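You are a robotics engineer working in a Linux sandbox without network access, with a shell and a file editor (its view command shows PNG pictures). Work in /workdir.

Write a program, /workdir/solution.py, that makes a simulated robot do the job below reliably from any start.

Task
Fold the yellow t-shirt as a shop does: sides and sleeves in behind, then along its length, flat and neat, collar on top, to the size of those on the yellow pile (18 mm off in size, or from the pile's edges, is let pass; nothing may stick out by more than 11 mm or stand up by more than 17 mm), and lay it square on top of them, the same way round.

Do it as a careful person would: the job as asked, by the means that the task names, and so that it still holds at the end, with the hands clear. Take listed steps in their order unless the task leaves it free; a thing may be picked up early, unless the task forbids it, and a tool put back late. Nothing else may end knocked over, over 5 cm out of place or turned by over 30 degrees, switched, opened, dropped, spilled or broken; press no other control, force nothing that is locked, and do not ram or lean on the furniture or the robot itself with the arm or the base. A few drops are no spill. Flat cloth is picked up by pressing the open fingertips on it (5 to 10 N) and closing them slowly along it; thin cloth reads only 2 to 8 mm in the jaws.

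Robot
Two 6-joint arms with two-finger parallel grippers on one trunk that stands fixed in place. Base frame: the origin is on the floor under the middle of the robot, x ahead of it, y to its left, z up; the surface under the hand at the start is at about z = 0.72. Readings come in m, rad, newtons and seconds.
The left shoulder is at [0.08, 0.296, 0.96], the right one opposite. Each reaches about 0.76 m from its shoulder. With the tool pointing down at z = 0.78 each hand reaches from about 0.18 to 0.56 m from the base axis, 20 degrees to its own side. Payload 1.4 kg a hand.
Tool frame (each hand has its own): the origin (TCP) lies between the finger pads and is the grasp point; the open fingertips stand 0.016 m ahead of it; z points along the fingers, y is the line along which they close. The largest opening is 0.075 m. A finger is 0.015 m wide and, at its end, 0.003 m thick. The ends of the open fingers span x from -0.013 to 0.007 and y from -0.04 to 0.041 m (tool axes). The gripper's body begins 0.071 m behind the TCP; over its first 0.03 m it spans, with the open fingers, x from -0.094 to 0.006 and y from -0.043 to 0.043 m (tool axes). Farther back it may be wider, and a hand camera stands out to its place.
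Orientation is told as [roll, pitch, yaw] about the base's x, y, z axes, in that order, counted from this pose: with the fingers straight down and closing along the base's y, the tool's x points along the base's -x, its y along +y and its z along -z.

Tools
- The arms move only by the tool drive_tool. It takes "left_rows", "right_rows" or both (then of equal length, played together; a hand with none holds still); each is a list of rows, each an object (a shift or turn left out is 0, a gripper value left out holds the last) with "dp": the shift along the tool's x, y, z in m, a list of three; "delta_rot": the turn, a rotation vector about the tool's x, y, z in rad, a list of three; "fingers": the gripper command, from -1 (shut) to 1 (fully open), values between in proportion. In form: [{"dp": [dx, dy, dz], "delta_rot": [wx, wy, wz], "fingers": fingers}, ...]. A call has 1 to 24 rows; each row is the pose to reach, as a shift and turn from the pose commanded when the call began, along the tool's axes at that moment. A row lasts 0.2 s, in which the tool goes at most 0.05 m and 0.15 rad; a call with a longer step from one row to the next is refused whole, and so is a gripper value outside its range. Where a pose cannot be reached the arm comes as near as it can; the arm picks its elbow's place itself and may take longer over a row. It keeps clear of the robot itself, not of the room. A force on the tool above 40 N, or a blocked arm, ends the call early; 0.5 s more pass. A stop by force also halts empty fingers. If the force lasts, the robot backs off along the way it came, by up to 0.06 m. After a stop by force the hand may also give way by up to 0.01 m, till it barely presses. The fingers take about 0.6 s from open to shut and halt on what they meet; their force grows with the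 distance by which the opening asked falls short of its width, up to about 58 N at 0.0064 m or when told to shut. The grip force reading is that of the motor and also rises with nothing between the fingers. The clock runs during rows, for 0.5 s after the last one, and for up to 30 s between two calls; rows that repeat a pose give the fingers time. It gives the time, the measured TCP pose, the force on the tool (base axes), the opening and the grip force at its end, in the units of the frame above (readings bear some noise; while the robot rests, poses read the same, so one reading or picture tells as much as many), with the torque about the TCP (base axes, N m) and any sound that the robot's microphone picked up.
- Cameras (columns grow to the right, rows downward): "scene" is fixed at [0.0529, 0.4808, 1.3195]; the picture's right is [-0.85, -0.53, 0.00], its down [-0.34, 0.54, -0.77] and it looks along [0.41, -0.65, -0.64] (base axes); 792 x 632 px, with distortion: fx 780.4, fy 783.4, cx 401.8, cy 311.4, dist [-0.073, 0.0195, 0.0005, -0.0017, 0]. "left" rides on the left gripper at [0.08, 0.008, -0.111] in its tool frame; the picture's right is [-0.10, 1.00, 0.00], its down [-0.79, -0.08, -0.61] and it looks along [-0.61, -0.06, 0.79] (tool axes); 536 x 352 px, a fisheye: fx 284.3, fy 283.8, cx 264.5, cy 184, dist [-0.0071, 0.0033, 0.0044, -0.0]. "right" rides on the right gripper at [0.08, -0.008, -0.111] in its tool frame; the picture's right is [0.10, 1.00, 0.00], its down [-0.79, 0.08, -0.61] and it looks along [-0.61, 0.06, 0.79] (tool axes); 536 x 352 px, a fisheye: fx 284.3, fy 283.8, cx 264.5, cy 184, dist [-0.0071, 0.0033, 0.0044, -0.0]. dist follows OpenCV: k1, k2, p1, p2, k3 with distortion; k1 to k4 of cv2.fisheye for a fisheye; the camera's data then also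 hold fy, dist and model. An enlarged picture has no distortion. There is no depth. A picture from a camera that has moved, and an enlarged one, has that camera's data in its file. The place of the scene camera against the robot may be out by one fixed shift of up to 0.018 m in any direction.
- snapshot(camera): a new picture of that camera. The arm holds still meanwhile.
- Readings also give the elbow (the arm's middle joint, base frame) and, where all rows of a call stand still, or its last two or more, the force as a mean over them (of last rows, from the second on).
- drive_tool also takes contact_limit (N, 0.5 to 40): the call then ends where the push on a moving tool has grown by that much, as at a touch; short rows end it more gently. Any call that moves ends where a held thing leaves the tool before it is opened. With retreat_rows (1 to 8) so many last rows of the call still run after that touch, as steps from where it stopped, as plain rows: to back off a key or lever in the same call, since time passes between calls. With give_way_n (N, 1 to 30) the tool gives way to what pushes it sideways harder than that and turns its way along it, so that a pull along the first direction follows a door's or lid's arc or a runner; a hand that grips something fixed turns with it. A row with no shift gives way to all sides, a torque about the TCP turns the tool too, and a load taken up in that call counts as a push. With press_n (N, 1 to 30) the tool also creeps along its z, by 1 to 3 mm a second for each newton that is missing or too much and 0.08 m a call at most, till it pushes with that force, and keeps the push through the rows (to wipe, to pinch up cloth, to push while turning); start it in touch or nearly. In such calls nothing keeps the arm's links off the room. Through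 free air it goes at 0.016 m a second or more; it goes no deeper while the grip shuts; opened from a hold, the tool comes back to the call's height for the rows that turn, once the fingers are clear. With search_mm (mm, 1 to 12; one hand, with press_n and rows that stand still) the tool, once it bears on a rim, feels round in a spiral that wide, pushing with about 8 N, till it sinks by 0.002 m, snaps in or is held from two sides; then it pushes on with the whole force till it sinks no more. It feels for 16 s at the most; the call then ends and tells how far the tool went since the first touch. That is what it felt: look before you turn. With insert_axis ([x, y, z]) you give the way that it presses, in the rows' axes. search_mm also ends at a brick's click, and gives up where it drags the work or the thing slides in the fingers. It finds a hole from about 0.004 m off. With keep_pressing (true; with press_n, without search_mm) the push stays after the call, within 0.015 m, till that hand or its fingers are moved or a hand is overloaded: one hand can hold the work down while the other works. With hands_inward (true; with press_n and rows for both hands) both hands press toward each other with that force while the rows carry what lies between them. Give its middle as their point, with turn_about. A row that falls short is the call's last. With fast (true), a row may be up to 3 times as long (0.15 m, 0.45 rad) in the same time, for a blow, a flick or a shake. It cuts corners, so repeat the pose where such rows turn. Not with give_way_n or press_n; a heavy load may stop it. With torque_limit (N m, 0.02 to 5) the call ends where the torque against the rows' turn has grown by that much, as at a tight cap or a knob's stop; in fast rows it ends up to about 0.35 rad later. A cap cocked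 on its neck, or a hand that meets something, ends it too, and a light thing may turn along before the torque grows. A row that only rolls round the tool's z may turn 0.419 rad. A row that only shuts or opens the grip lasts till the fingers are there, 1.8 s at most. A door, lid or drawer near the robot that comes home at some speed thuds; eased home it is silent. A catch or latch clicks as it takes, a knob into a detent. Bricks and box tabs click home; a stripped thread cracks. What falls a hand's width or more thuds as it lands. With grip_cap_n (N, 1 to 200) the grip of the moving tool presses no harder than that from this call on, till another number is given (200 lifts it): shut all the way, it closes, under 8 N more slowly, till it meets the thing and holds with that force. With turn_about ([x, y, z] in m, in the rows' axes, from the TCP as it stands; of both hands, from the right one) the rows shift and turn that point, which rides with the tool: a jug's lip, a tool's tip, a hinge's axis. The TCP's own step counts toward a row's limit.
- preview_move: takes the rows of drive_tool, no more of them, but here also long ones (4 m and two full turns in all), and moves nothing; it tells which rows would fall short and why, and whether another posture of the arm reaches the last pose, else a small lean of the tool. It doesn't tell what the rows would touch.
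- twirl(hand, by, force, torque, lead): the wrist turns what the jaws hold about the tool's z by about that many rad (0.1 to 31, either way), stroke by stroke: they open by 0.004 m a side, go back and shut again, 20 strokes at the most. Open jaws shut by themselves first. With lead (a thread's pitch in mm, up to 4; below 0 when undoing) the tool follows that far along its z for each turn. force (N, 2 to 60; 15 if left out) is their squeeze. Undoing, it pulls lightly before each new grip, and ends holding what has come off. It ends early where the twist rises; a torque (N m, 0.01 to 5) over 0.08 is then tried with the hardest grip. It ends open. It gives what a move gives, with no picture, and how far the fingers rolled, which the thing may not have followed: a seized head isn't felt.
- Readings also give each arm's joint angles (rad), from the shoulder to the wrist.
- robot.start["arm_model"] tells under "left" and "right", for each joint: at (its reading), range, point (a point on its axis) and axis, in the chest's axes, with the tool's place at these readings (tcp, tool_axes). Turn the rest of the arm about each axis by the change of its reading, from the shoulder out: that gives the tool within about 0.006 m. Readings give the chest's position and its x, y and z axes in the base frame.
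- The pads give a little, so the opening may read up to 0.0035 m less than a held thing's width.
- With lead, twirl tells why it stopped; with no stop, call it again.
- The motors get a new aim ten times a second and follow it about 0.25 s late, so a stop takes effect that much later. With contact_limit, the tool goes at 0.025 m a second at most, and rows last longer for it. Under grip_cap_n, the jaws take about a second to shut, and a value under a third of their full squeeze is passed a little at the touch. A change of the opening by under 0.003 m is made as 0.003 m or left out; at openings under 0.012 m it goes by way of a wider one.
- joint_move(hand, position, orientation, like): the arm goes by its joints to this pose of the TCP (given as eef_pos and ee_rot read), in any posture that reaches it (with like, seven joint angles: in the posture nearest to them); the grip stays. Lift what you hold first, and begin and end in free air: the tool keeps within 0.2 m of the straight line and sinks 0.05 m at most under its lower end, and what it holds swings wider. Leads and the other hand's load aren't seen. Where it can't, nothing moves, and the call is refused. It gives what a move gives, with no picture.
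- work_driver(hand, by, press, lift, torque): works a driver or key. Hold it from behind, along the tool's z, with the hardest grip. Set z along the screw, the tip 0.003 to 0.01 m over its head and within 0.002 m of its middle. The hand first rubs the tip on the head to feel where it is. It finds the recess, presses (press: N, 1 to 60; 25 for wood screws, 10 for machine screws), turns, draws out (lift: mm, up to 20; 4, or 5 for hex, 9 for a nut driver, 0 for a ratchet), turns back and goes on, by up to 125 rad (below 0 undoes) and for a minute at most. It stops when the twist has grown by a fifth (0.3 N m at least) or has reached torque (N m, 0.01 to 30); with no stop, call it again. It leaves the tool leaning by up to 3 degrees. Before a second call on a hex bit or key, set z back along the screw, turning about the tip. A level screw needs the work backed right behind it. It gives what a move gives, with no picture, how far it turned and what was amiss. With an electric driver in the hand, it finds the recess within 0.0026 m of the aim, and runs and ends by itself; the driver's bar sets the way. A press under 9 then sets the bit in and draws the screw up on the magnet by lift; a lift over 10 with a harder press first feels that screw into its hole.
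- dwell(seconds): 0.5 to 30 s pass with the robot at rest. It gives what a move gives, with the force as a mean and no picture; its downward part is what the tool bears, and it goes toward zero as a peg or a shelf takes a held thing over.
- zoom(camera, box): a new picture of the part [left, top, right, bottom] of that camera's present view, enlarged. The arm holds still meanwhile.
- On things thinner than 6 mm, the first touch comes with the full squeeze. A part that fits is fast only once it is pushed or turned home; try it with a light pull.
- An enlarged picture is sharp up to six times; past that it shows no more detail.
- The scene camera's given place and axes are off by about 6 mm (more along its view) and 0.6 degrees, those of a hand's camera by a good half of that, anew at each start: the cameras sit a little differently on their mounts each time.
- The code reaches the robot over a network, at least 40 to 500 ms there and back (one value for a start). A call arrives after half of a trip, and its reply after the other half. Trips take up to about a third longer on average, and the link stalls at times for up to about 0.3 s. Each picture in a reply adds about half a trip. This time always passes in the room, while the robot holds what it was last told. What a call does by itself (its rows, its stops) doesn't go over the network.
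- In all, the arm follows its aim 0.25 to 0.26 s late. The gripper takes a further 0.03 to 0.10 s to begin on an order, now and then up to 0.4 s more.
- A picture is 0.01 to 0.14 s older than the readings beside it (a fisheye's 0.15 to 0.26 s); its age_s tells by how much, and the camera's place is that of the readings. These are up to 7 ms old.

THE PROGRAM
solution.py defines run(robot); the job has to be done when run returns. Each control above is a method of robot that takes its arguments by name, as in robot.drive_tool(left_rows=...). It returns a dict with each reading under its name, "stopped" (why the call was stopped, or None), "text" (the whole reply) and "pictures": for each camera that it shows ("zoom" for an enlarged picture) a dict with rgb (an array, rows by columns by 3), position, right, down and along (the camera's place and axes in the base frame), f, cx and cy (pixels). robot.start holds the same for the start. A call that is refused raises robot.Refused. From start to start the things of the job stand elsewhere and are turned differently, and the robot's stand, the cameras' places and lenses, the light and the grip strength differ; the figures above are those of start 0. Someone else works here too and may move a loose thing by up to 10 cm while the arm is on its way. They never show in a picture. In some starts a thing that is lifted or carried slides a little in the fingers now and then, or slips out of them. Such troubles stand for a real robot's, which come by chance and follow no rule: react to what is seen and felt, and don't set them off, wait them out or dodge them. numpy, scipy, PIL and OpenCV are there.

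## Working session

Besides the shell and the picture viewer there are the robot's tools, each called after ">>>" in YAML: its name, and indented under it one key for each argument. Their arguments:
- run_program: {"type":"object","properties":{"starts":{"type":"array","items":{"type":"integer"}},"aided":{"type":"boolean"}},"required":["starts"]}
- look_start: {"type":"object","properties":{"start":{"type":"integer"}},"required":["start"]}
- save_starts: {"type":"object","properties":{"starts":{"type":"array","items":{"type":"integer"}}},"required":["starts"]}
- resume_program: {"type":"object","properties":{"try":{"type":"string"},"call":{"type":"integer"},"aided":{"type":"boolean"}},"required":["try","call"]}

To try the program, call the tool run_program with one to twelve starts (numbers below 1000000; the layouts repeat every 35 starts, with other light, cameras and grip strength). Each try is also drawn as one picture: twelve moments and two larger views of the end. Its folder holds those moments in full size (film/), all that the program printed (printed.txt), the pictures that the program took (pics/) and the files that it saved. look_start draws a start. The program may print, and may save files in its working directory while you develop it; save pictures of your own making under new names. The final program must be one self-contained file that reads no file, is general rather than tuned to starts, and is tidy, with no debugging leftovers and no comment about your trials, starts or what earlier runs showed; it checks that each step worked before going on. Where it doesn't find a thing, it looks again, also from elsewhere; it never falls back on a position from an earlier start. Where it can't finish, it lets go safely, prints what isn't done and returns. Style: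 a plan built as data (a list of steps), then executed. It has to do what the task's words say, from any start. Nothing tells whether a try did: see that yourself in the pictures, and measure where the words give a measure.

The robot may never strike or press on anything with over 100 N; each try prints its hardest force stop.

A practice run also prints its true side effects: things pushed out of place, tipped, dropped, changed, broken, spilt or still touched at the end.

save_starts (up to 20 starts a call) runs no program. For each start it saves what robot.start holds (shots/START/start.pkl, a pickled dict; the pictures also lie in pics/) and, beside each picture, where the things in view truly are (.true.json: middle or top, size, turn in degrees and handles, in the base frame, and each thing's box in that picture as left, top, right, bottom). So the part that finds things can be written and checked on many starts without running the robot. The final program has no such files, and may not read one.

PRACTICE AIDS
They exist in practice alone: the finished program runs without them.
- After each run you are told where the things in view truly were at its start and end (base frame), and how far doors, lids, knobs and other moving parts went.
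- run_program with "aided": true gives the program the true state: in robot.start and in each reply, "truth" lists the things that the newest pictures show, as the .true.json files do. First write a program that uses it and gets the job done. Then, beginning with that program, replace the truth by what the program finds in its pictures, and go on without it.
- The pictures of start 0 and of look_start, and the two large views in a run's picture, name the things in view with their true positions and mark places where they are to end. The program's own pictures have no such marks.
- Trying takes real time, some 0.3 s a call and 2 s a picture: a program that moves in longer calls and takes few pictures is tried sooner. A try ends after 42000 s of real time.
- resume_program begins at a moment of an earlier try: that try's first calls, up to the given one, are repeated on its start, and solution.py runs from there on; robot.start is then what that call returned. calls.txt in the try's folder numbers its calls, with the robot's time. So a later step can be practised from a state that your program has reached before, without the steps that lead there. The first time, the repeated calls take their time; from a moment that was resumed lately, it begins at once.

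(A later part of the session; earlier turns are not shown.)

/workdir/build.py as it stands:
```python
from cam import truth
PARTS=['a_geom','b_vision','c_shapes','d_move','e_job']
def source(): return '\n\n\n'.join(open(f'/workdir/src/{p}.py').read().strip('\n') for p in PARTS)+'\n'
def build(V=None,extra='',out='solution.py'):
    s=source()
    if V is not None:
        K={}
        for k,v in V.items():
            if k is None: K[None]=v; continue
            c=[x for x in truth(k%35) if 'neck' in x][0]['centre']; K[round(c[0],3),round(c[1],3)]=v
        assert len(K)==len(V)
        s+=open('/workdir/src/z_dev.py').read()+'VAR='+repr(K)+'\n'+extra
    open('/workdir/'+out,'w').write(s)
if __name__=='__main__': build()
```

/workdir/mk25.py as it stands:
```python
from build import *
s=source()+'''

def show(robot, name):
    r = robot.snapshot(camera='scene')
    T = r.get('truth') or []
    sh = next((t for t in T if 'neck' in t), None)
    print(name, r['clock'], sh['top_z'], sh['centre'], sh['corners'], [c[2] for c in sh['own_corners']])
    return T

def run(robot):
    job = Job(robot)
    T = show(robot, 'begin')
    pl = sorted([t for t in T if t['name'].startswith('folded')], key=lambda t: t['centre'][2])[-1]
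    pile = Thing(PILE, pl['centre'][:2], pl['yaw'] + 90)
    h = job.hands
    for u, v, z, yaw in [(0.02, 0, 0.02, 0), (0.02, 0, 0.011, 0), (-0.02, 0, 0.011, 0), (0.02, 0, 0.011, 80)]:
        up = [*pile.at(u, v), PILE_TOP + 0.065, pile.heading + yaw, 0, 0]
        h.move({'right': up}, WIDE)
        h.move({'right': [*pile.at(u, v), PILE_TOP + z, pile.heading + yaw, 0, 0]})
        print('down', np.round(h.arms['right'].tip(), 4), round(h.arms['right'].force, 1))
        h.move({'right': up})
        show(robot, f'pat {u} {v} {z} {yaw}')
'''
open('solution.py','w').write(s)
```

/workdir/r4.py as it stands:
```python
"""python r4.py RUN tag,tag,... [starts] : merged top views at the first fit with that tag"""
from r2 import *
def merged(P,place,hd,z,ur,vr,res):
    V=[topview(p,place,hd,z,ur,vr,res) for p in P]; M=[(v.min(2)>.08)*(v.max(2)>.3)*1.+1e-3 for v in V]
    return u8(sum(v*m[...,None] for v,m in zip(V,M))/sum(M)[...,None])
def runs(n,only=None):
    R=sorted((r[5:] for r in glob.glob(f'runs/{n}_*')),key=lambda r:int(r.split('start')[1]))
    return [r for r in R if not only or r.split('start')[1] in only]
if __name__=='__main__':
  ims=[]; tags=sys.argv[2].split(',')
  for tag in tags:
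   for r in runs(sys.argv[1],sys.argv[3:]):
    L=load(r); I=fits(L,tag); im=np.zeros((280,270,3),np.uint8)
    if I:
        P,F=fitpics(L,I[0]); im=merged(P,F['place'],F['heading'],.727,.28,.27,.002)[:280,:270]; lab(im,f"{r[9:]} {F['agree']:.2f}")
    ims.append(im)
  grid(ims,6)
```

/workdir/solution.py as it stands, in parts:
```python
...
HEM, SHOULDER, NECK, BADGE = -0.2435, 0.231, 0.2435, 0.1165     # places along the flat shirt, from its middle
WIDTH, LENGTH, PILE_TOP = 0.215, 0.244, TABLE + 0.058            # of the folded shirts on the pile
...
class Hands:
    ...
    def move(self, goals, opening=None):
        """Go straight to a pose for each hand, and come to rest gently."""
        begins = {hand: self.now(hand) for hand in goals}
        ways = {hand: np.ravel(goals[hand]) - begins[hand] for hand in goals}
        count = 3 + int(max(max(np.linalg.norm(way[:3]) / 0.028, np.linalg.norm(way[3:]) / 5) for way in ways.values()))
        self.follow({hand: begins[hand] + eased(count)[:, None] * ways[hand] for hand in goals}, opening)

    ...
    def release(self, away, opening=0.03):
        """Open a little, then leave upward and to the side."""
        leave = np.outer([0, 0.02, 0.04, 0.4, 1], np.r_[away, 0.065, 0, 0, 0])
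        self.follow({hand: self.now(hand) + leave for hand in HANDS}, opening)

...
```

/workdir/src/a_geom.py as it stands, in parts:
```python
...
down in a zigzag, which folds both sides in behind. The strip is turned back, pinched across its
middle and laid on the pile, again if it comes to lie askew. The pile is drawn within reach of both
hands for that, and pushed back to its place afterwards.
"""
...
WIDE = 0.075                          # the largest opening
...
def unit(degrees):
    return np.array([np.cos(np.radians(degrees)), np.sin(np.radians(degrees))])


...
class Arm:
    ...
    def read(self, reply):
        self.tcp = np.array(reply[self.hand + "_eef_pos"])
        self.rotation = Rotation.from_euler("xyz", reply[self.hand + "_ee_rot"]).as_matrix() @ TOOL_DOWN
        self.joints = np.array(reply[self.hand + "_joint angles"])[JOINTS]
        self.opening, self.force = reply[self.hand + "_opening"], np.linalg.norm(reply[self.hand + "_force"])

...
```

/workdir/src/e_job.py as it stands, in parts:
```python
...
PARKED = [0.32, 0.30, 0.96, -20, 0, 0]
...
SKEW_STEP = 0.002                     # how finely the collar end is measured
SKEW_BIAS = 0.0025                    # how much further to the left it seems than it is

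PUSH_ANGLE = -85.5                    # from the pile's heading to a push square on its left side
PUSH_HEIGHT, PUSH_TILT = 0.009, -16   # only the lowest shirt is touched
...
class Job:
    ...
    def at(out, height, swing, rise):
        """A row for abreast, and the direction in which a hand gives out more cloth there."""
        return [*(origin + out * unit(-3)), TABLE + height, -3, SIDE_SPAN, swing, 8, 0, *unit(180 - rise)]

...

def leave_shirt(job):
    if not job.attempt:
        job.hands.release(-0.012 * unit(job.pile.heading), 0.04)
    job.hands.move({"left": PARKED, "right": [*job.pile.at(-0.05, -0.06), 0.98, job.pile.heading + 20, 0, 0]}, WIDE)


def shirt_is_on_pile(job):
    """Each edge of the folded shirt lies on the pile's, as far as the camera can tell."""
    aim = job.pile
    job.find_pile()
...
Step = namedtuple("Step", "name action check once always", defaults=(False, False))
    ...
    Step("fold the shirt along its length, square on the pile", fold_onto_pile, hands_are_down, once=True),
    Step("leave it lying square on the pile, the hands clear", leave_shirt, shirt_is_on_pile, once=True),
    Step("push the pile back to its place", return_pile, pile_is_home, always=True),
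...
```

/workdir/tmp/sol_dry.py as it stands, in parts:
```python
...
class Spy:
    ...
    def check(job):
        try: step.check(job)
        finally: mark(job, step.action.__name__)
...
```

>>> resume_program:
  try: "042_start2176"
  call: 78
  aided: true

```text
start 2176: the program crashed; ended at 155 s after 1 calls; force stops 0; side effects: ht pile was pushed out of place; picture: runs/044_start2176/film.png
truly, at the start (base frame, m): yellow t-shirt middle [0.437, 0.103, 0.722], its own corners (two of the hem, then the upper outer ends) [[0.177, 0.284, 0.722], [0.178, -0.081, 0.723], [0.565, -0.171, 0.723], [0.563, 0.378, 0.723]], the middle of its top edge [0.661, 0.104, 0.722], 100% lying open; red tape gun middle [0.364, 0.514, 0.749], turned 10.0 degrees; folded yellow t-shirt middle [0.469, -0.378, 0.772], turned -85.0 degrees; folded yellow t-shirt middle [0.482, -0.373, 0.751], turned -84.0 degrees; folded yellow t-shirt middle [0.475, -0.371, 0.73], turned -86.0 degrees
truly, at the end (base frame, m): yellow t-shirt middle [0.412, -0.203, 0.796], its own corners (two of the hem, then the upper outer ends) [[0.467, -0.158, 0.788], [0.526, -0.212, 0.787], [0.451, -0.176, 0.801], [0.472, -0.244, 0.802]], the middle of its top edge [0.539, -0.176, 0.779], 29% lying open; folded yellow t-shirt middle [0.421, -0.213, 0.772], turned -83.0 degrees; folded yellow t-shirt middle [0.434, -0.208, 0.751], turned -81.0 degrees; folded yellow t-shirt middle [0.427, -0.204, 0.73], turned -84.0 degrees; red tape gun middle [0.364, 0.514, 0.749], turned 10.0 degrees
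Traceback (most recent call last):
  File "solution.py", line 1006, in run
    T = show(robot, 'begin')
  File "solution.py", line 1001, in show
    print(name, r['clock'], sh['top_z'], sh['centre'], sh['corners'], [c[2] for c in sh['own_corners']])
                ~^^^^^^^^^
KeyError: 'clock'
```

```bash
cd /workdir && cp old/solution042.py solution.py && cat runs/044_start2176/printed.txt
```

```text
Traceback (most recent call last):
  File "solution.py", line 1006, in run
    T = show(robot, 'begin')
  File "solution.py", line 1001, in show
    print(name, r['clock'], sh['top_z'], sh['centre'], sh['corners'], [c[2] for c in sh['own_corners']])
                ~^^^^^^^^^
KeyError: 'clock'
```

```bash
cd /workdir && sed -i "s/r\['clock'\], //" mk25.py && python mk25.py && python -m py_compile solution.py
```

```text
(no output)
```

>>> resume_program:
  try: "042_start2176"
  call: 78
  aided: true

```text
start 2176: the program ran to its end; ended at 179 s after 17 calls; force stops 0; side effects: ht pile was pushed out of place; picture: runs/045_start2176/film.png
truly, at the start (base frame, m): yellow t-shirt middle [0.437, 0.103, 0.722], its own corners (two of the hem, then the upper outer ends) [[0.177, 0.284, 0.722], [0.178, -0.081, 0.723], [0.565, -0.171, 0.723], [0.563, 0.378, 0.723]], the middle of its top edge [0.661, 0.104, 0.722], 100% lying open; red tape gun middle [0.364, 0.514, 0.749], turned 10.0 degrees; folded yellow t-shirt middle [0.469, -0.378, 0.772], turned -85.0 degrees; folded yellow t-shirt middle [0.482, -0.373, 0.751], turned -84.0 degrees; folded yellow t-shirt middle [0.475, -0.371, 0.73], turned -86.0 degrees
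truly, at the end (base frame, m): yellow t-shirt middle [0.413, -0.203, 0.795], its own corners (two of the hem, then the upper outer ends) [[0.47, -0.157, 0.788], [0.527, -0.212, 0.788], [0.454, -0.176, 0.797], [0.472, -0.244, 0.796]], the middle of its top edge [0.54, -0.177, 0.777], 29% lying open; folded yellow t-shirt middle [0.421, -0.213, 0.772], turned -83.0 degrees; folded yellow t-shirt middle [0.434, -0.208, 0.751], turned -81.0 degrees; folded yellow t-shirt middle [0.427, -0.204, 0.73], turned -84.0 degrees
begin 0.818 [0.412, -0.203, 0.796] [[0.327, -0.315, 0.798], [0.554, -0.289, 0.79], [0.518, -0.087, 0.785], [0.283, -0.125, 0.802]] [0.788, 0.787, 0.801, 0.802]
down [ 0.44   -0.2083  0.7993] 2.5
pat 0.02 0 0.02 0 0.816 [0.412, -0.203, 0.795] [[0.327, -0.315, 0.798], [0.554, -0.289, 0.79], [0.518, -0.087, 0.784], [0.283, -0.125, 0.802]] [0.788, 0.787, 0.798, 0.801]
down [ 0.4404 -0.2108  0.7925] 6.0
pat 0.02 0 0.011 0 0.816 [0.413, -0.203, 0.795] [[0.327, -0.315, 0.798], [0.554, -0.289, 0.79], [0.519, -0.087, 0.785], [0.283, -0.125, 0.803]] [0.788, 0.788, 0.797, 0.797]
down [ 0.4002 -0.215   0.7919] 3.6
pat -0.02 0 0.011 0 0.816 [0.412, -0.203, 0.795] [[0.327, -0.315, 0.797], [0.554, -0.289, 0.79], [0.519, -0.087, 0.786], [0.283, -0.125, 0.803]] [0.788, 0.788, 0.797, 0.797]
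down [ 0.4429 -0.2101  0.7926] 4.1
pat 0.02 0 0.011 80 0.816 [0.413, -0.203, 0.795] [[0.327, -0.315, 0.798], [0.554, -0.288, 0.791], [0.519, -0.087, 0.787], [0.284, -0.126, 0.804]] [0.788, 0.788, 0.797, 0.796]
```

```bash
cd /workdir && cp old/solution042.py solution.py && cat runs/045_start2176/printed.txt
```

```text
begin 0.818 [0.412, -0.203, 0.796] [[0.327, -0.315, 0.798], [0.554, -0.289, 0.79], [0.518, -0.087, 0.785], [0.283, -0.125, 0.802]] [0.788, 0.787, 0.801, 0.802]
down [ 0.44   -0.2083  0.7993] 2.5
pat 0.02 0 0.02 0 0.816 [0.412, -0.203, 0.795] [[0.327, -0.315, 0.798], [0.554, -0.289, 0.79], [0.518, -0.087, 0.784], [0.283, -0.125, 0.802]] [0.788, 0.787, 0.798, 0.801]
down [ 0.4404 -0.2108  0.7925] 6.0
pat 0.02 0 0.011 0 0.816 [0.413, -0.203, 0.795] [[0.327, -0.315, 0.798], [0.554, -0.289, 0.79], [0.519, -0.087, 0.785], [0.283, -0.125, 0.803]] [0.788, 0.788, 0.797, 0.797]
down [ 0.4002 -0.215   0.7919] 3.6
pat -0.02 0 0.011 0 0.816 [0.412, -0.203, 0.795] [[0.327, -0.315, 0.797], [0.554, -0.289, 0.79], [0.519, -0.087, 0.786], [0.283, -0.125, 0.803]] [0.788, 0.788, 0.797, 0.797]
down [ 0.4429 -0.2101  0.7926] 4.1
pat 0.02 0 0.011 80 0.816 [0.413, -0.203, 0.795] [[0.327, -0.315, 0.798], [0.554, -0.288, 0.791], [0.519, -0.087, 0.787], [0.284, -0.126, 0.804]] [0.788, 0.788, 0.797, 0.796]
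```

```bash
cd /workdir && for d in runs/0{30,31,32,33,34,35,36,37,38,39,40,41,42}_start*; do echo $(basename $d | cut -c1-3) $(grep -h "^SIDE_PINCHES" $d/solution.py | cut -c1-70) $(grep -h "^VAR=" $d/solution.py | grep -o "SIDE_PINCHES[^]]*]" | sort -u | tr '\n' ' '); done | sort -u; cat m1.py; cat r50.py | head -40; cat r54.py | head -40
```

```text
030 SIDE_PINCHES = [(0.208, 0.100), (HEM + 0.025, 0.108)] # on the lef
031 SIDE_PINCHES = [(0.208, 0.100), (HEM + 0.025, 0.108)] # on the lef
032 SIDE_PINCHES = [(0.208, 0.100), (HEM + 0.025, 0.108)] # on the lef
033 SIDE_PINCHES = [(0.208, 0.100), (HEM + 0.025, 0.108)] # on the lef
034 SIDE_PINCHES = [(0.208, 0.098), (HEM + 0.025, 0.109)] # on the lef
035 SIDE_PINCHES = [(0.208, 0.100), (HEM + 0.025, 0.109)] # on the lef
036 SIDE_PINCHES = [(0.208, 0.100), (HEM + 0.025, 0.109)] # on the lef
037 SIDE_PINCHES = [(0.208, 0.100), (HEM + 0.025, 0.109)] # on the lef
038 SIDE_PINCHES = [(0.208, 0.100), (HEM + 0.025, 0.109)] # on the lef
039 SIDE_PINCHES = [(0.208, 0.100), (HEM + 0.025, 0.109)] # on the lef
040 SIDE_PINCHES = [(0.208, 0.100), (HEM + 0.025, 0.109)] # on the lef
041 SIDE_PINCHES = [(0.208, 0.100), (HEM + 0.025, 0.109)] # on the lef
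042 SIDE_PINCHES = [(0.208, 0.094), (HEM + 0.025, 0.107)]
"""python m1.py RUN: measure the laid packet from the program's own pictures (works on clean runs)"""
import sys,glob,json,os,numpy as np,cv2
from PIL import Image
exec(open('old/solution042.py').read())
np.set_printoptions(linewidth=200,suppress=True)
class A:
    hand='right'; joints=None; usual_error=np.zeros(9)
    def error_effect(s,j,p):
        E=np.zeros((6,9)); E[3:,3:6]=np.eye(3); E[:3,6:]=np.eye(3); return E
def load(f):
    d=json.load(open(f[:-3]+'json')); d['rgb']=np.array(Image.open(f).convert('RGB')); p=Picture(d,A()); p.n=int(os.path.basename(f)[:3]); p.rgb=d['rgb']; return p
def measure(r):
    F=[f for f in sorted(glob.glob(r+'/pics/*.png')) if int(os.path.basename(f)[:3])>0]; calls=[l.split()[-1] for l in open(r+'/calls.txt') if l[0].isdigit()]
    groups=[]; it=iter(F)
    for i,c in enumerate(calls):
        if c=='snapshot':
            if calls[i-1]!='snapshot': groups.append([])
            groups[-1].append(next(it))
    groups=[[f for f in g if 'scene' not in f] for g in groups]; groups=[g for g in groups if g]
    pair=max(i for i,g in enumerate(groups) if len(g)==2 and 'left' in g[0]); first=max(i for i,g in enumerate(groups[:pair]) if len(g)==1)
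    bare,top=load(groups[first][0]),load(groups[pair+1][0])
    g=search([bare],PILE,(.33,.5,-.3,-.12),np.arange(-20,21,3)); t=fit([bare],g,.05,np.r_[0,0,0,.02,.02,.02,0,0,0]+np.r_[[1e-6]*6,1e-6,1e-6,.006])
    top.error=bare.error; o,h=t.at(*PILE_MIDDLE),t.heading
    c=.0006; u,v=np.meshgrid(np.arange(.16,-.16,-c),np.arange(.16,-.16,-c),indexing='ij'); z=np.interp(u,[-.1,.04,.11],[.802,.798,.790])
    px=top.pixels(np.dstack([o+u[...,None]*unit(h)+v[...,None]*unit(h+90),z])); tint,cloth,white=top.colours(px)
    n,lb,st,_=cv2.connectedComponentsWithStats(cloth.astype(np.uint8)); cloth=lb==1+st[1:,4].argmax()
    im=cv2.remap(np.clip(top.image*200,0,255).astype(np.uint8),px.astype(np.float32),None,cv2.INTER_LINEAR)
    rows=[int((.16-uu)/c) for uu in(-.09,-.05,0,.04,.06,.08)]; Lf=np.array([v[i][cloth[i]].max() for i in rows])*1e3; Rt=np.array([v[i][cloth[i]].min() for i in rows])*1e3
    cols=[int((.16-vv)/c) for vv in(-.06,-.03,0,.03,.06)]; far=np.array([u[:,j][cloth[:,j]].max() for j in cols])*1e3; near=np.array([u[:,j][cloth[:,j]].min() for j in cols])*1e3
    cv2.rectangle(im,(int((.16-.1075)/c),int((.16-.122)/c)),(int((.16+.1075)/c),int((.16+.122)/c)),(0,0,255),1)
    cv2.putText(im,r.split('start')[1],(5,20),0,.7,(255,0,0),2)
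    return Lf,Rt,far,near,im,pair-first-2
if __name__=='__main__':
    ims=[];W=[]
    for r in sorted(glob.glob(f'runs/{sys.argv[1]}_start*')):
        Lf,Rt,far,near,im,lays=measure(r); ims.append(cv2.resize(im,(400,400),interpolation=cv2.INTER_AREA)); W.append(Lf-Rt)
        print(r[-4:],'looks',lays,'width',np.round(Lf-Rt).astype(int),'left %d right %d'%(Lf.max(),Rt.min()),'mid',np.round((Lf+Rt)[[0,-2]]/2),'neck %d far %d near %d length %d'%(far[2],far.max(),near.min(),far.max()-near.min()))
    print(np.round(np.mean(W,0)),np.round(np.std(W,0)))
    while len(ims)%4: ims.append(0*ims[0])
    cv2.imwrite('v/m.jpg',np.vstack([np.hstack(ims[i:i+4]) for i in range(0,len(ims),4)])[...,::-1])
from r4 import *
for r in runs(sys.argv[1]):
    K=[l.split()[1] for l in open(f'runs/{r}/log.txt') if l.startswith('SKEW')]; out=[]
    for k,t,pl in truths(r):
        if k in('lay','leave_shirt','return_pile') and t and pl:
            o,h=np.array(pl[-1][0][:2]),pl[-1][1]; C=order(loc(t['corners'],o,h))*1e3
            out.append('%s %3d(%3d,%4d) near %3d(%3d) top %.3f'%(k[:3],(C[2,1]+C[1,1])/2,C[2,1],C[1,1],(C[3,1]+C[0,1])/2,C[3,0]-C[0,0],t['top_z']))
    print(r[9:],K,' | '.join(out))
from r4 import *
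R=[]
for n in ('034','036','037','038','040','041'):
  for r in runs(n):
    try: T=truths(r)
    except Exception: continue
    X=[x for x in T if x[0]=='leave_shirt' and x[1] and x[2]]; S=[x for x in T if x[0]=='turn_strip' and x[1]]
    if not X or not S: continue
    k,t,pl=X[0]; o,h=np.array(pl[-1][0][:2]),pl[-1][1]; O=loc(t['own_corners'],o,h)*1e3-[0,0,782]; C=order(loc(t['corners'],o,h))*1e3
    if t['top_z']>.83: continue
    s=S[-1][1]; nk=np.array(s['neck'][:2]); hh=bearing(nk-np.array(s['centre'][:2])); SO=loc(s['own_corners'],nk,hh)*1e3
    R.append([int(n),int(r[9:]),t['top_z']*1e3-782,t['centre'][2]*1e3-782,O[0,0],O[1,0],O[:2,0].min(),O[:2,2].max(),O[0,1]-O[1,1],O[2,0],O[3,0],O[2,1],O[3,1],O[2,2],O[3,2],C[2,1]-C[1,1],C[3,1]-C[0,1],s['top_z']*1e3-720,SO[2,1]-SO[3,1]])
R=np.array(R); names='run start top mid hemLu hemRu hemmin hemz hemgap slRu slLu slRv slLv slRz slLz shW nearW striptop stripoverlap'.split()
np.set_printoptions(linewidth=220,suppress=True); print(len(R))
for i,nm in enumerate(names[2:],2): print(nm.ljust(14),'mean %6.1f sd %5.1f corr top %5.2f mid %5.2f'%(R[:,i].mean(),R[:,i].std(),np.corrcoef(R[:,i],R[:,2])[0,1],np.corrcoef(R[:,i],R[:,3])[0,1]))
for s in sorted(set(R[:,1])):
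    q=R[R[:,1]==s]
    if len(q)>1: print(int(s),q[:,2].round().astype(int),q[:,3].round().astype(int))
for n in sorted(set(R[:,0])): q=R[R[:,0]==n]; print(n,len(q),q[:,2].mean().round(1),q[:,2].max())
for cols in ([3],[3,14],[3,14,6],[6,14],[6,15,7]):
    A=np.c_[R[:,cols],np.ones(len(R))]; b=np.linalg.lstsq(A,R[:,2],rcond=None)[0]; print([names[c] for c in cols],b.round(3),(R[:,2]-A@b).std().round(2))
```

```bash
cd /workdir && python m1.py 042; python m1.py 041 | tail -13; python r54.py
```

```text
2100 looks 1 width [196 205 215 221 226 203] left 121 right -105 mid [2. 8.] neck 112 far 119 near -126 length 245
2138 looks 1 width [195 203 215 226 229 223] left 122 right -106 mid [2. 8.] neck 110 far 121 near -127 length 249
2176 looks 2 width [200 205 212 213 211 198] left 117 right -96 mid [10.  9.] neck 112 far 125 near -130 length 256
2214 looks 2 width [195 202 212 221 221 218] left 113 right -108 mid [3. 2.] neck 109 far 120 near -121 length 242
2252 looks 1 width [199 205 212 218 220 219] left 113 right -106 mid [8. 3.] neck 110 far 118 near -125 length 244
2290 looks 2 width [193 201 209 218 224 224] left 104 right -120 mid [ 1. -7.] neck 110 far 115 near -123 length 239
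2328 looks 1 width [194 202 217 226 229 196] left 117 right -111 mid [2. 3.] neck 109 far 128 near -130 length 259
2366 looks 2 width [190 202 208 211 212 214] left 116 right -97 mid [ 3. 11.] neck 112 far 127 near -127 length 254
2404 looks 1 width [195 199 208 215 195 197] left 107 right -107 mid [3. 4.] neck 112 far 128 near -123 length 251
2442 looks 1 width [196 202 206 208 209 194] left 107 right -100 mid [2. 3.] neck 109 far 119 near -126 length 245
2480 looks 1 width [196 199 203 203 204 197] left 109 right -98 mid [2. 7.] neck 114 far 120 near -120 length 241
2518 looks 1 width [188 194 200 202 203 203] left 94 right -110 mid [-6. -7.] neck 111 far 118 near -127 length 245
[195. 201. 210. 215. 215. 207.] [ 3.  3.  5.  8. 11. 11.]
1049 looks 2 width [214 221 222 222 222 228] left 119 right -112 mid [-2.  3.] neck 111 far 120 near -124 length 245
1066 looks 2 width [196 204 215 223 223 225] left 115 right -110 mid [-1.  3.] neck 113 far 125 near -133 length 259
1107 looks 1 width [202 210 216 221 225 226] left 110 right -114 mid [-1. -2.] neck 113 far 118 near -126 length 244
1290 looks 2 width [214 221 227 230 232 229] left 116 right -116 mid [3. 0.] neck 111 far 124 near -125 length 250
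1440 looks 2 width [204 209 217 218 222 227] left 114 right -112 mid [-1. -1.] neck 110 far 121 near -123 length 244
1463 looks 1 width [215 219 224 221 223 223] left 110 right -115 mid [-3. -0.] neck 106 far 116 near -132 length 248
1474 looks 2 width [202 212 228 239 243 241] left 125 right -118 mid [3. 4.] neck 109 far 122 near -129 length 251
1502 looks 2 width [214 222 234 242 245 242] left 119 right -127 mid [ 3. -3.] neck 114 far 127 near -124 length 251
1519 looks 2 width [196 202 214 224 229 218] left 128 right -100 mid [ 8. 14.] neck 106 far 113 near -129 length 242
1523 looks 2 width [206 214 215 219 223 226] left 119 right -106 mid [4. 7.] neck 111 far 124 near -129 length 253
1543 looks 2 width [196 209 220 229 233 233] left 120 right -114 mid [3. 4.] neck 111 far 122 near -124 length 246
1566 looks 2 width [211 221 232 243 252 254] left 136 right -118 mid [6. 9.] neck 112 far 131 near -122 length 253
[206. 214. 222. 228. 231. 231.] [ 7.  7.  7.  9. 10. 10.]
36
top            mean   35.7 sd   3.7 corr top  1.00 mid  0.79
mid            mean   13.2 sd   1.2 corr top  0.79 mid  1.00
hemLu          mean   77.8 sd  12.9 corr top -0.20 mid -0.27
hemRu          mean   86.0 sd  13.4 corr top -0.30 mid -0.27
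hemmin         mean   74.3 sd  10.8 corr top -0.31 mid -0.38
hemz           mean   11.2 sd   4.0 corr top  0.20 mid  0.14
hemgap         mean   87.5 sd  23.7 corr top -0.46 mid -0.50
slRu           mean   56.6 sd   9.9 corr top -0.08 mid -0.23
slLu           mean   50.8 sd   9.7 corr top  0.10 mid -0.07
slRv           mean    0.4 sd  15.7 corr top -0.31 mid -0.42
slLv           mean  -22.4 sd  15.9 corr top  0.23 mid  0.11
slRz           mean   11.3 sd   4.9 corr top  0.26 mid  0.41
slLz           mean   21.3 sd   5.4 corr top  0.06 mid  0.30
shW            mean  223.4 sd  11.3 corr top -0.58 mid -0.58
nearW          mean  196.7 sd  13.0 corr top  0.31 mid  0.33
striptop       mean   21.6 sd   2.4 corr top  0.20 mid  0.01
stripoverlap   mean   96.6 sd  12.2 corr top -0.16 mid -0.05
1049 [34 35 35] [13 14 13]
1066 [35 37 31] [13 12 12]
1107 [37 32 32] [14 12 13]
1290 [34 32 33] [13 12 12]
1440 [42 33 39] [15 13 14]
1463 [34 38 41] [13 14 15]
1474 [39 39 31] [15 14 11]
1502 [39 37 30] [12 14 11]
1519 [41 30 32] [14 12 12]
1523 [37 39 40] [14 14 15]
1543 [46 35 33] [15 13 12]
1566 [35 34 33] [15 13 12]
38.0 12 37.8 46.0
40.0 12 35.1 39.0
41.0 12 34.2 41.0
['mid'] [2.5 2.6] 2.25
['mid', 'slLz'] [ 2.7 -0.1  3. ] 2.15
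['mid', 'slLz', 'hemmin'] [ 2.7 -0.1  0.   2.1] 2.15
['hemmin', 'slLz'] [-0.1  0.  42.5] 3.51
['hemmin', 'shW', 'hemz'] [-0.1 -0.2  0.2 85.6] 2.65
```

```bash
cd /workdir && python t042.py; python r50.py 041
```

```text
2100 middle [-8.  2.] neck [118.  12.] axis 5 | pile off 17 mm -7 deg shear [-3.  5.]
2138 middle [-9.  4.] neck [114.   5.] axis 0 | pile off 16 mm 5 deg shear [-4. -2.]
2176 middle [-7. 11.] neck [123.  21.] axis 4 | pile off 8 mm 4 deg shear [-2. -1.]
2214 middle [-6.  1.] neck [120.  -7.] axis -4 | pile off 19 mm 9 deg shear [-6. -5.]
2252 middle [-10.   3.] neck [117.   7.] axis 2 | pile off 13 mm 4 deg shear [-1.  0.]
2290 middle [-6. -5.] neck [114. -14.] axis -4 | pile off 19 mm -5 deg shear [-2.  4.]
2328 middle [ 0. -2.] neck [122.   9.] axis 5 | pile off 29 mm -8 deg shear [-8.  8.]
2366 middle [-5.  8.] neck [123.  -2.] axis -4 | pile off 4 mm 1 deg shear [-1.  1.]
2404 middle [-3.  1.] neck [118.  -5.] axis -3 | pile off 17 mm -2 deg shear [0. 0.]
2442 middle [-11.  -1.] neck [115.  -1.] axis 0 | pile off 15 mm 3 deg shear [-1. -1.]
2480 middle [-7.  3.] neck [121.   2.] axis -0 | pile off 4 mm 2 deg shear [-1.  2.]
2518 middle [-9. -9.] neck [120.  -9.] axis 0 | pile off 19 mm -6 deg shear [3. 6.]
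1049 ['9.5', '-2.5'] lay  11(114, -91) near  -2( -2) top 0.823 | lay   3(110,-104) near  -2(  6) top 0.822 | lea   3(110,-104) near  -2(  5) top 0.817 | ret   4(111,-103) near  -4(  3) top 0.817
1066 ['-8.5', '4.5'] lay  -7(104,-119) near  -5(  5) top 0.817 | lay   0(116,-116) near  -5( -4) top 0.820 | lea   0(116,-115) near  -5(  0) top 0.813 | ret   0(116,-115) near  -4(  0) top 0.813
1107 ['-5.5'] lay  -3(107,-114) near  -1( -5) top 0.818 | lea  -3(107,-114) near  -3( -2) top 0.814 | ret  -2(108,-114) near  -4( -2) top 0.814
1290 ['-18.5', '-3.5'] lay -21( 89,-131) near   1(  0) top 0.818 | lay  -3(109,-116) near   3( -8) top 0.819 | lea  -2(109,-115) near   0( -7) top 0.815 | ret  -2(110,-114) near   1( -8) top 0.815
1440 ['-17.5', '-2.5'] lay -13( 94,-120) near   0(  5) top 0.819 | lay  -2(106,-112) near  -2(-10) top 0.820 | lea  -2(107,-113) near  -3( -9) top 0.821 | ret  -1(109,-111) near  -3(-10) top 0.820
1463 ['-2.5'] lay  -3(106,-113) near  -4( -2) top 0.823 | lea  -1(109,-113) near  -5( -8) top 0.823 | ret   0(111,-113) near  -5( -9) top 0.823
1474 ['-9.5', '2.5'] lay  -3(117,-123) near   5( -5) top 0.817 | lay   7(131,-116) near   4(-11) top 0.817 | lea   7(130,-115) near   7(  0) top 0.813 | ret   7(129,-115) near   7(  0) top 0.813
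1502 ['12.5', '-1.5'] lay   2(119,-115) near   2( -7) top 0.820 | lay  -7(111,-125) near   1(  3) top 0.820 | lea  -7(110,-125) near   6(  9) top 0.812 | ret  -6(111,-124) near   5(  8) top 0.812
1519 ['-10.5', '-1.5'] lay  -6(101,-114) near   6( 13) top 0.818 | lay   9(122,-103) near   4( -2) top 0.818 | lea   9(122,-103) near   8(  2) top 0.814 | ret  10(122,-102) near   7(  0) top 0.814
1523 ['8.5', '-8.5'] lay   6(112, -99) near   9(-12) top 0.819 | lay  -9(101,-119) near   4(-11) top 0.821 | lea   7(120,-105) near   6(-16) top 0.822 | ret   7(119,-103) near   7(-15) top 0.821
1543 ['-9.5', '0.5'] lay  -2(109,-114) near   3( -6) top 0.817 | lay  -3(104,-111) near   4(-16) top 0.817 | lea  -3(104,-110) near   4( -9) top 0.815 | ret  -4(103,-112) near   4( -7) top 0.815
1566 ['-8.5', '0.5'] lay  -3(115,-122) near   1(-10) top 0.818 | lay   0(126,-125) near   2(-16) top 0.817 | lea   1(126,-124) near   4( -1) top 0.815 | ret   1(126,-124) near   5(  0) top 0.815
```

```bash
cd /workdir && python - <<'EOF'
p='src/e_job.py'; s=open(p).read()
def rep(a,b):
    global s
    assert s.count(a)==1,a
    s=s.replace(a,b)
rep("[(0.208, 0.094), (HEM + 0.025, 0.107)]","[(0.208, 0.095), (HEM + 0.025, 0.110)]")
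rep("""SKEW_BIAS = 0.0025                    # how much further to the left it seems than it is
""","""SKEW_BIAS = 0.0025                    # how much further to the left it seems than it is
PAT_HEIGHTS = 0.07, 0.016, 0.07       # of the fingertips above the pile, while they pat the shirt flat
""")
rep('''def leave_shirt(job):
    if not job.attempt:
        job.hands.release(-0.012 * unit(job.pile.heading), 0.04)
    job.hands.move({"left": PARKED, "right": [*job.pile.at(-0.05, -0.06), 0.98, job.pile.heading + 20, 0, 0]}, WIDE)
''','''def leave_shirt(job):
    """Let go of the fold, and pat the shirt where the sleeves lie in it."""
    hands, pile = job.hands, job.pile
    if not job.attempt:
        hands.release(-0.012 * unit(pile.heading), 0.04)
    hands.move({"left": PARKED, "right": [*pile.at(-0.05, -0.06), 0.98, pile.heading + 20, 0, 0]}, WIDE)
    for height in PAT_HEIGHTS:
        hands.move({"right": [*pile.at(0.02, 0), PILE_TOP + height, pile.heading, 0, 0]})
''')
rep('Step("leave it lying square on the pile, the hands clear"','Step("pat it flat and leave it square on the pile, the hands clear"')
open(p,'w').write(s)
p='src/a_geom.py'; s=open(p).read()
rep('''middle and laid on the pile, again if it comes to lie askew. The pile is drawn within reach of both
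hands for that, and pushed back to its place afterwards.''','''middle, laid on the pile, again if it comes to lie askew, and patted flat. The pile is drawn within
reach of both hands for that, and pushed back to its place afterwards.''')
open(p,'w').write(s)
EOF
python build.py && diff old/solution042.py solution.py; cp solution.py tmp/keep.py; timeout 500 python -c "import d3; d3.check({5:{},26:{}})" | tail -20; cmp solution.py tmp/keep.py && echo unchanged
```

```text
5,6c5,6
< middle and laid on the pile, again if it comes to lie askew. The pile is drawn within reach of both
< hands for that, and pushed back to its place afterwards.
---
> middle, laid on the pile, again if it comes to lie askew, and patted flat. The pile is drawn within
> reach of both hands for that, and pushed back to its place afterwards.
554c554
< SIDE_PINCHES = [(0.208, 0.094), (HEM + 0.025, 0.107)]                  # on the left fold: shoulder and hem
---
> SIDE_PINCHES = [(0.208, 0.095), (HEM + 0.025, 0.110)]                  # on the left fold: shoulder and hem
578a579
> PAT_HEIGHTS = 0.07, 0.016, 0.07       # of the fingertips above the pile, while they pat the shirt flat
875a877,878
>     """Let go of the fold, and pat the shirt where the sleeves lie in it."""
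>     hands, pile = job.hands, job.pile
877,878c880,883
<         job.hands.release(-0.012 * unit(job.pile.heading), 0.04)
<     job.hands.move({"left": PARKED, "right": [*job.pile.at(-0.05, -0.06), 0.98, job.pile.heading + 20, 0, 0]}, WIDE)
---
>         hands.release(-0.012 * unit(pile.heading), 0.04)
>     hands.move({"left": PARKED, "right": [*pile.at(-0.05, -0.06), 0.98, pile.heading + 20, 0, 0]}, WIDE)
>     for height in PAT_HEIGHTS:
>         hands.move({"right": [*pile.at(0.02, 0), PILE_TOP + height, pile.heading, 0, 0]})
964c969
<     Step("leave it lying square on the pile, the hands clear", leave_shirt, shirt_is_on_pile, once=True),
---
>     Step("pat it flat and leave it square on the pile, the hands clear", leave_shirt, shirt_is_on_pile, once=True),
5 5 clock 179 cpu 3.2 []
     ORI right return_pile/push_pile/move/follow/<genexpr>/_aims 20 [ 4.30e-01 -6.00e-02  8.70e-01  9.05e+01 -1.60e+01  0.00e+00]
26 26 clock 174 cpu 3.5 []
     ORI right turn_shirt/turn/slide/move/follow/<genexpr>/_aims 10 [ 0.5  -0.04  0.8  13.    0.    0.  ]
     ORI right side_is_in_reach/find_shirt/find/move/follow/<genexpr>/_aims 9 [ 0.5  -0.04  0.8  13.16  0.    0.  ]
unchanged
```

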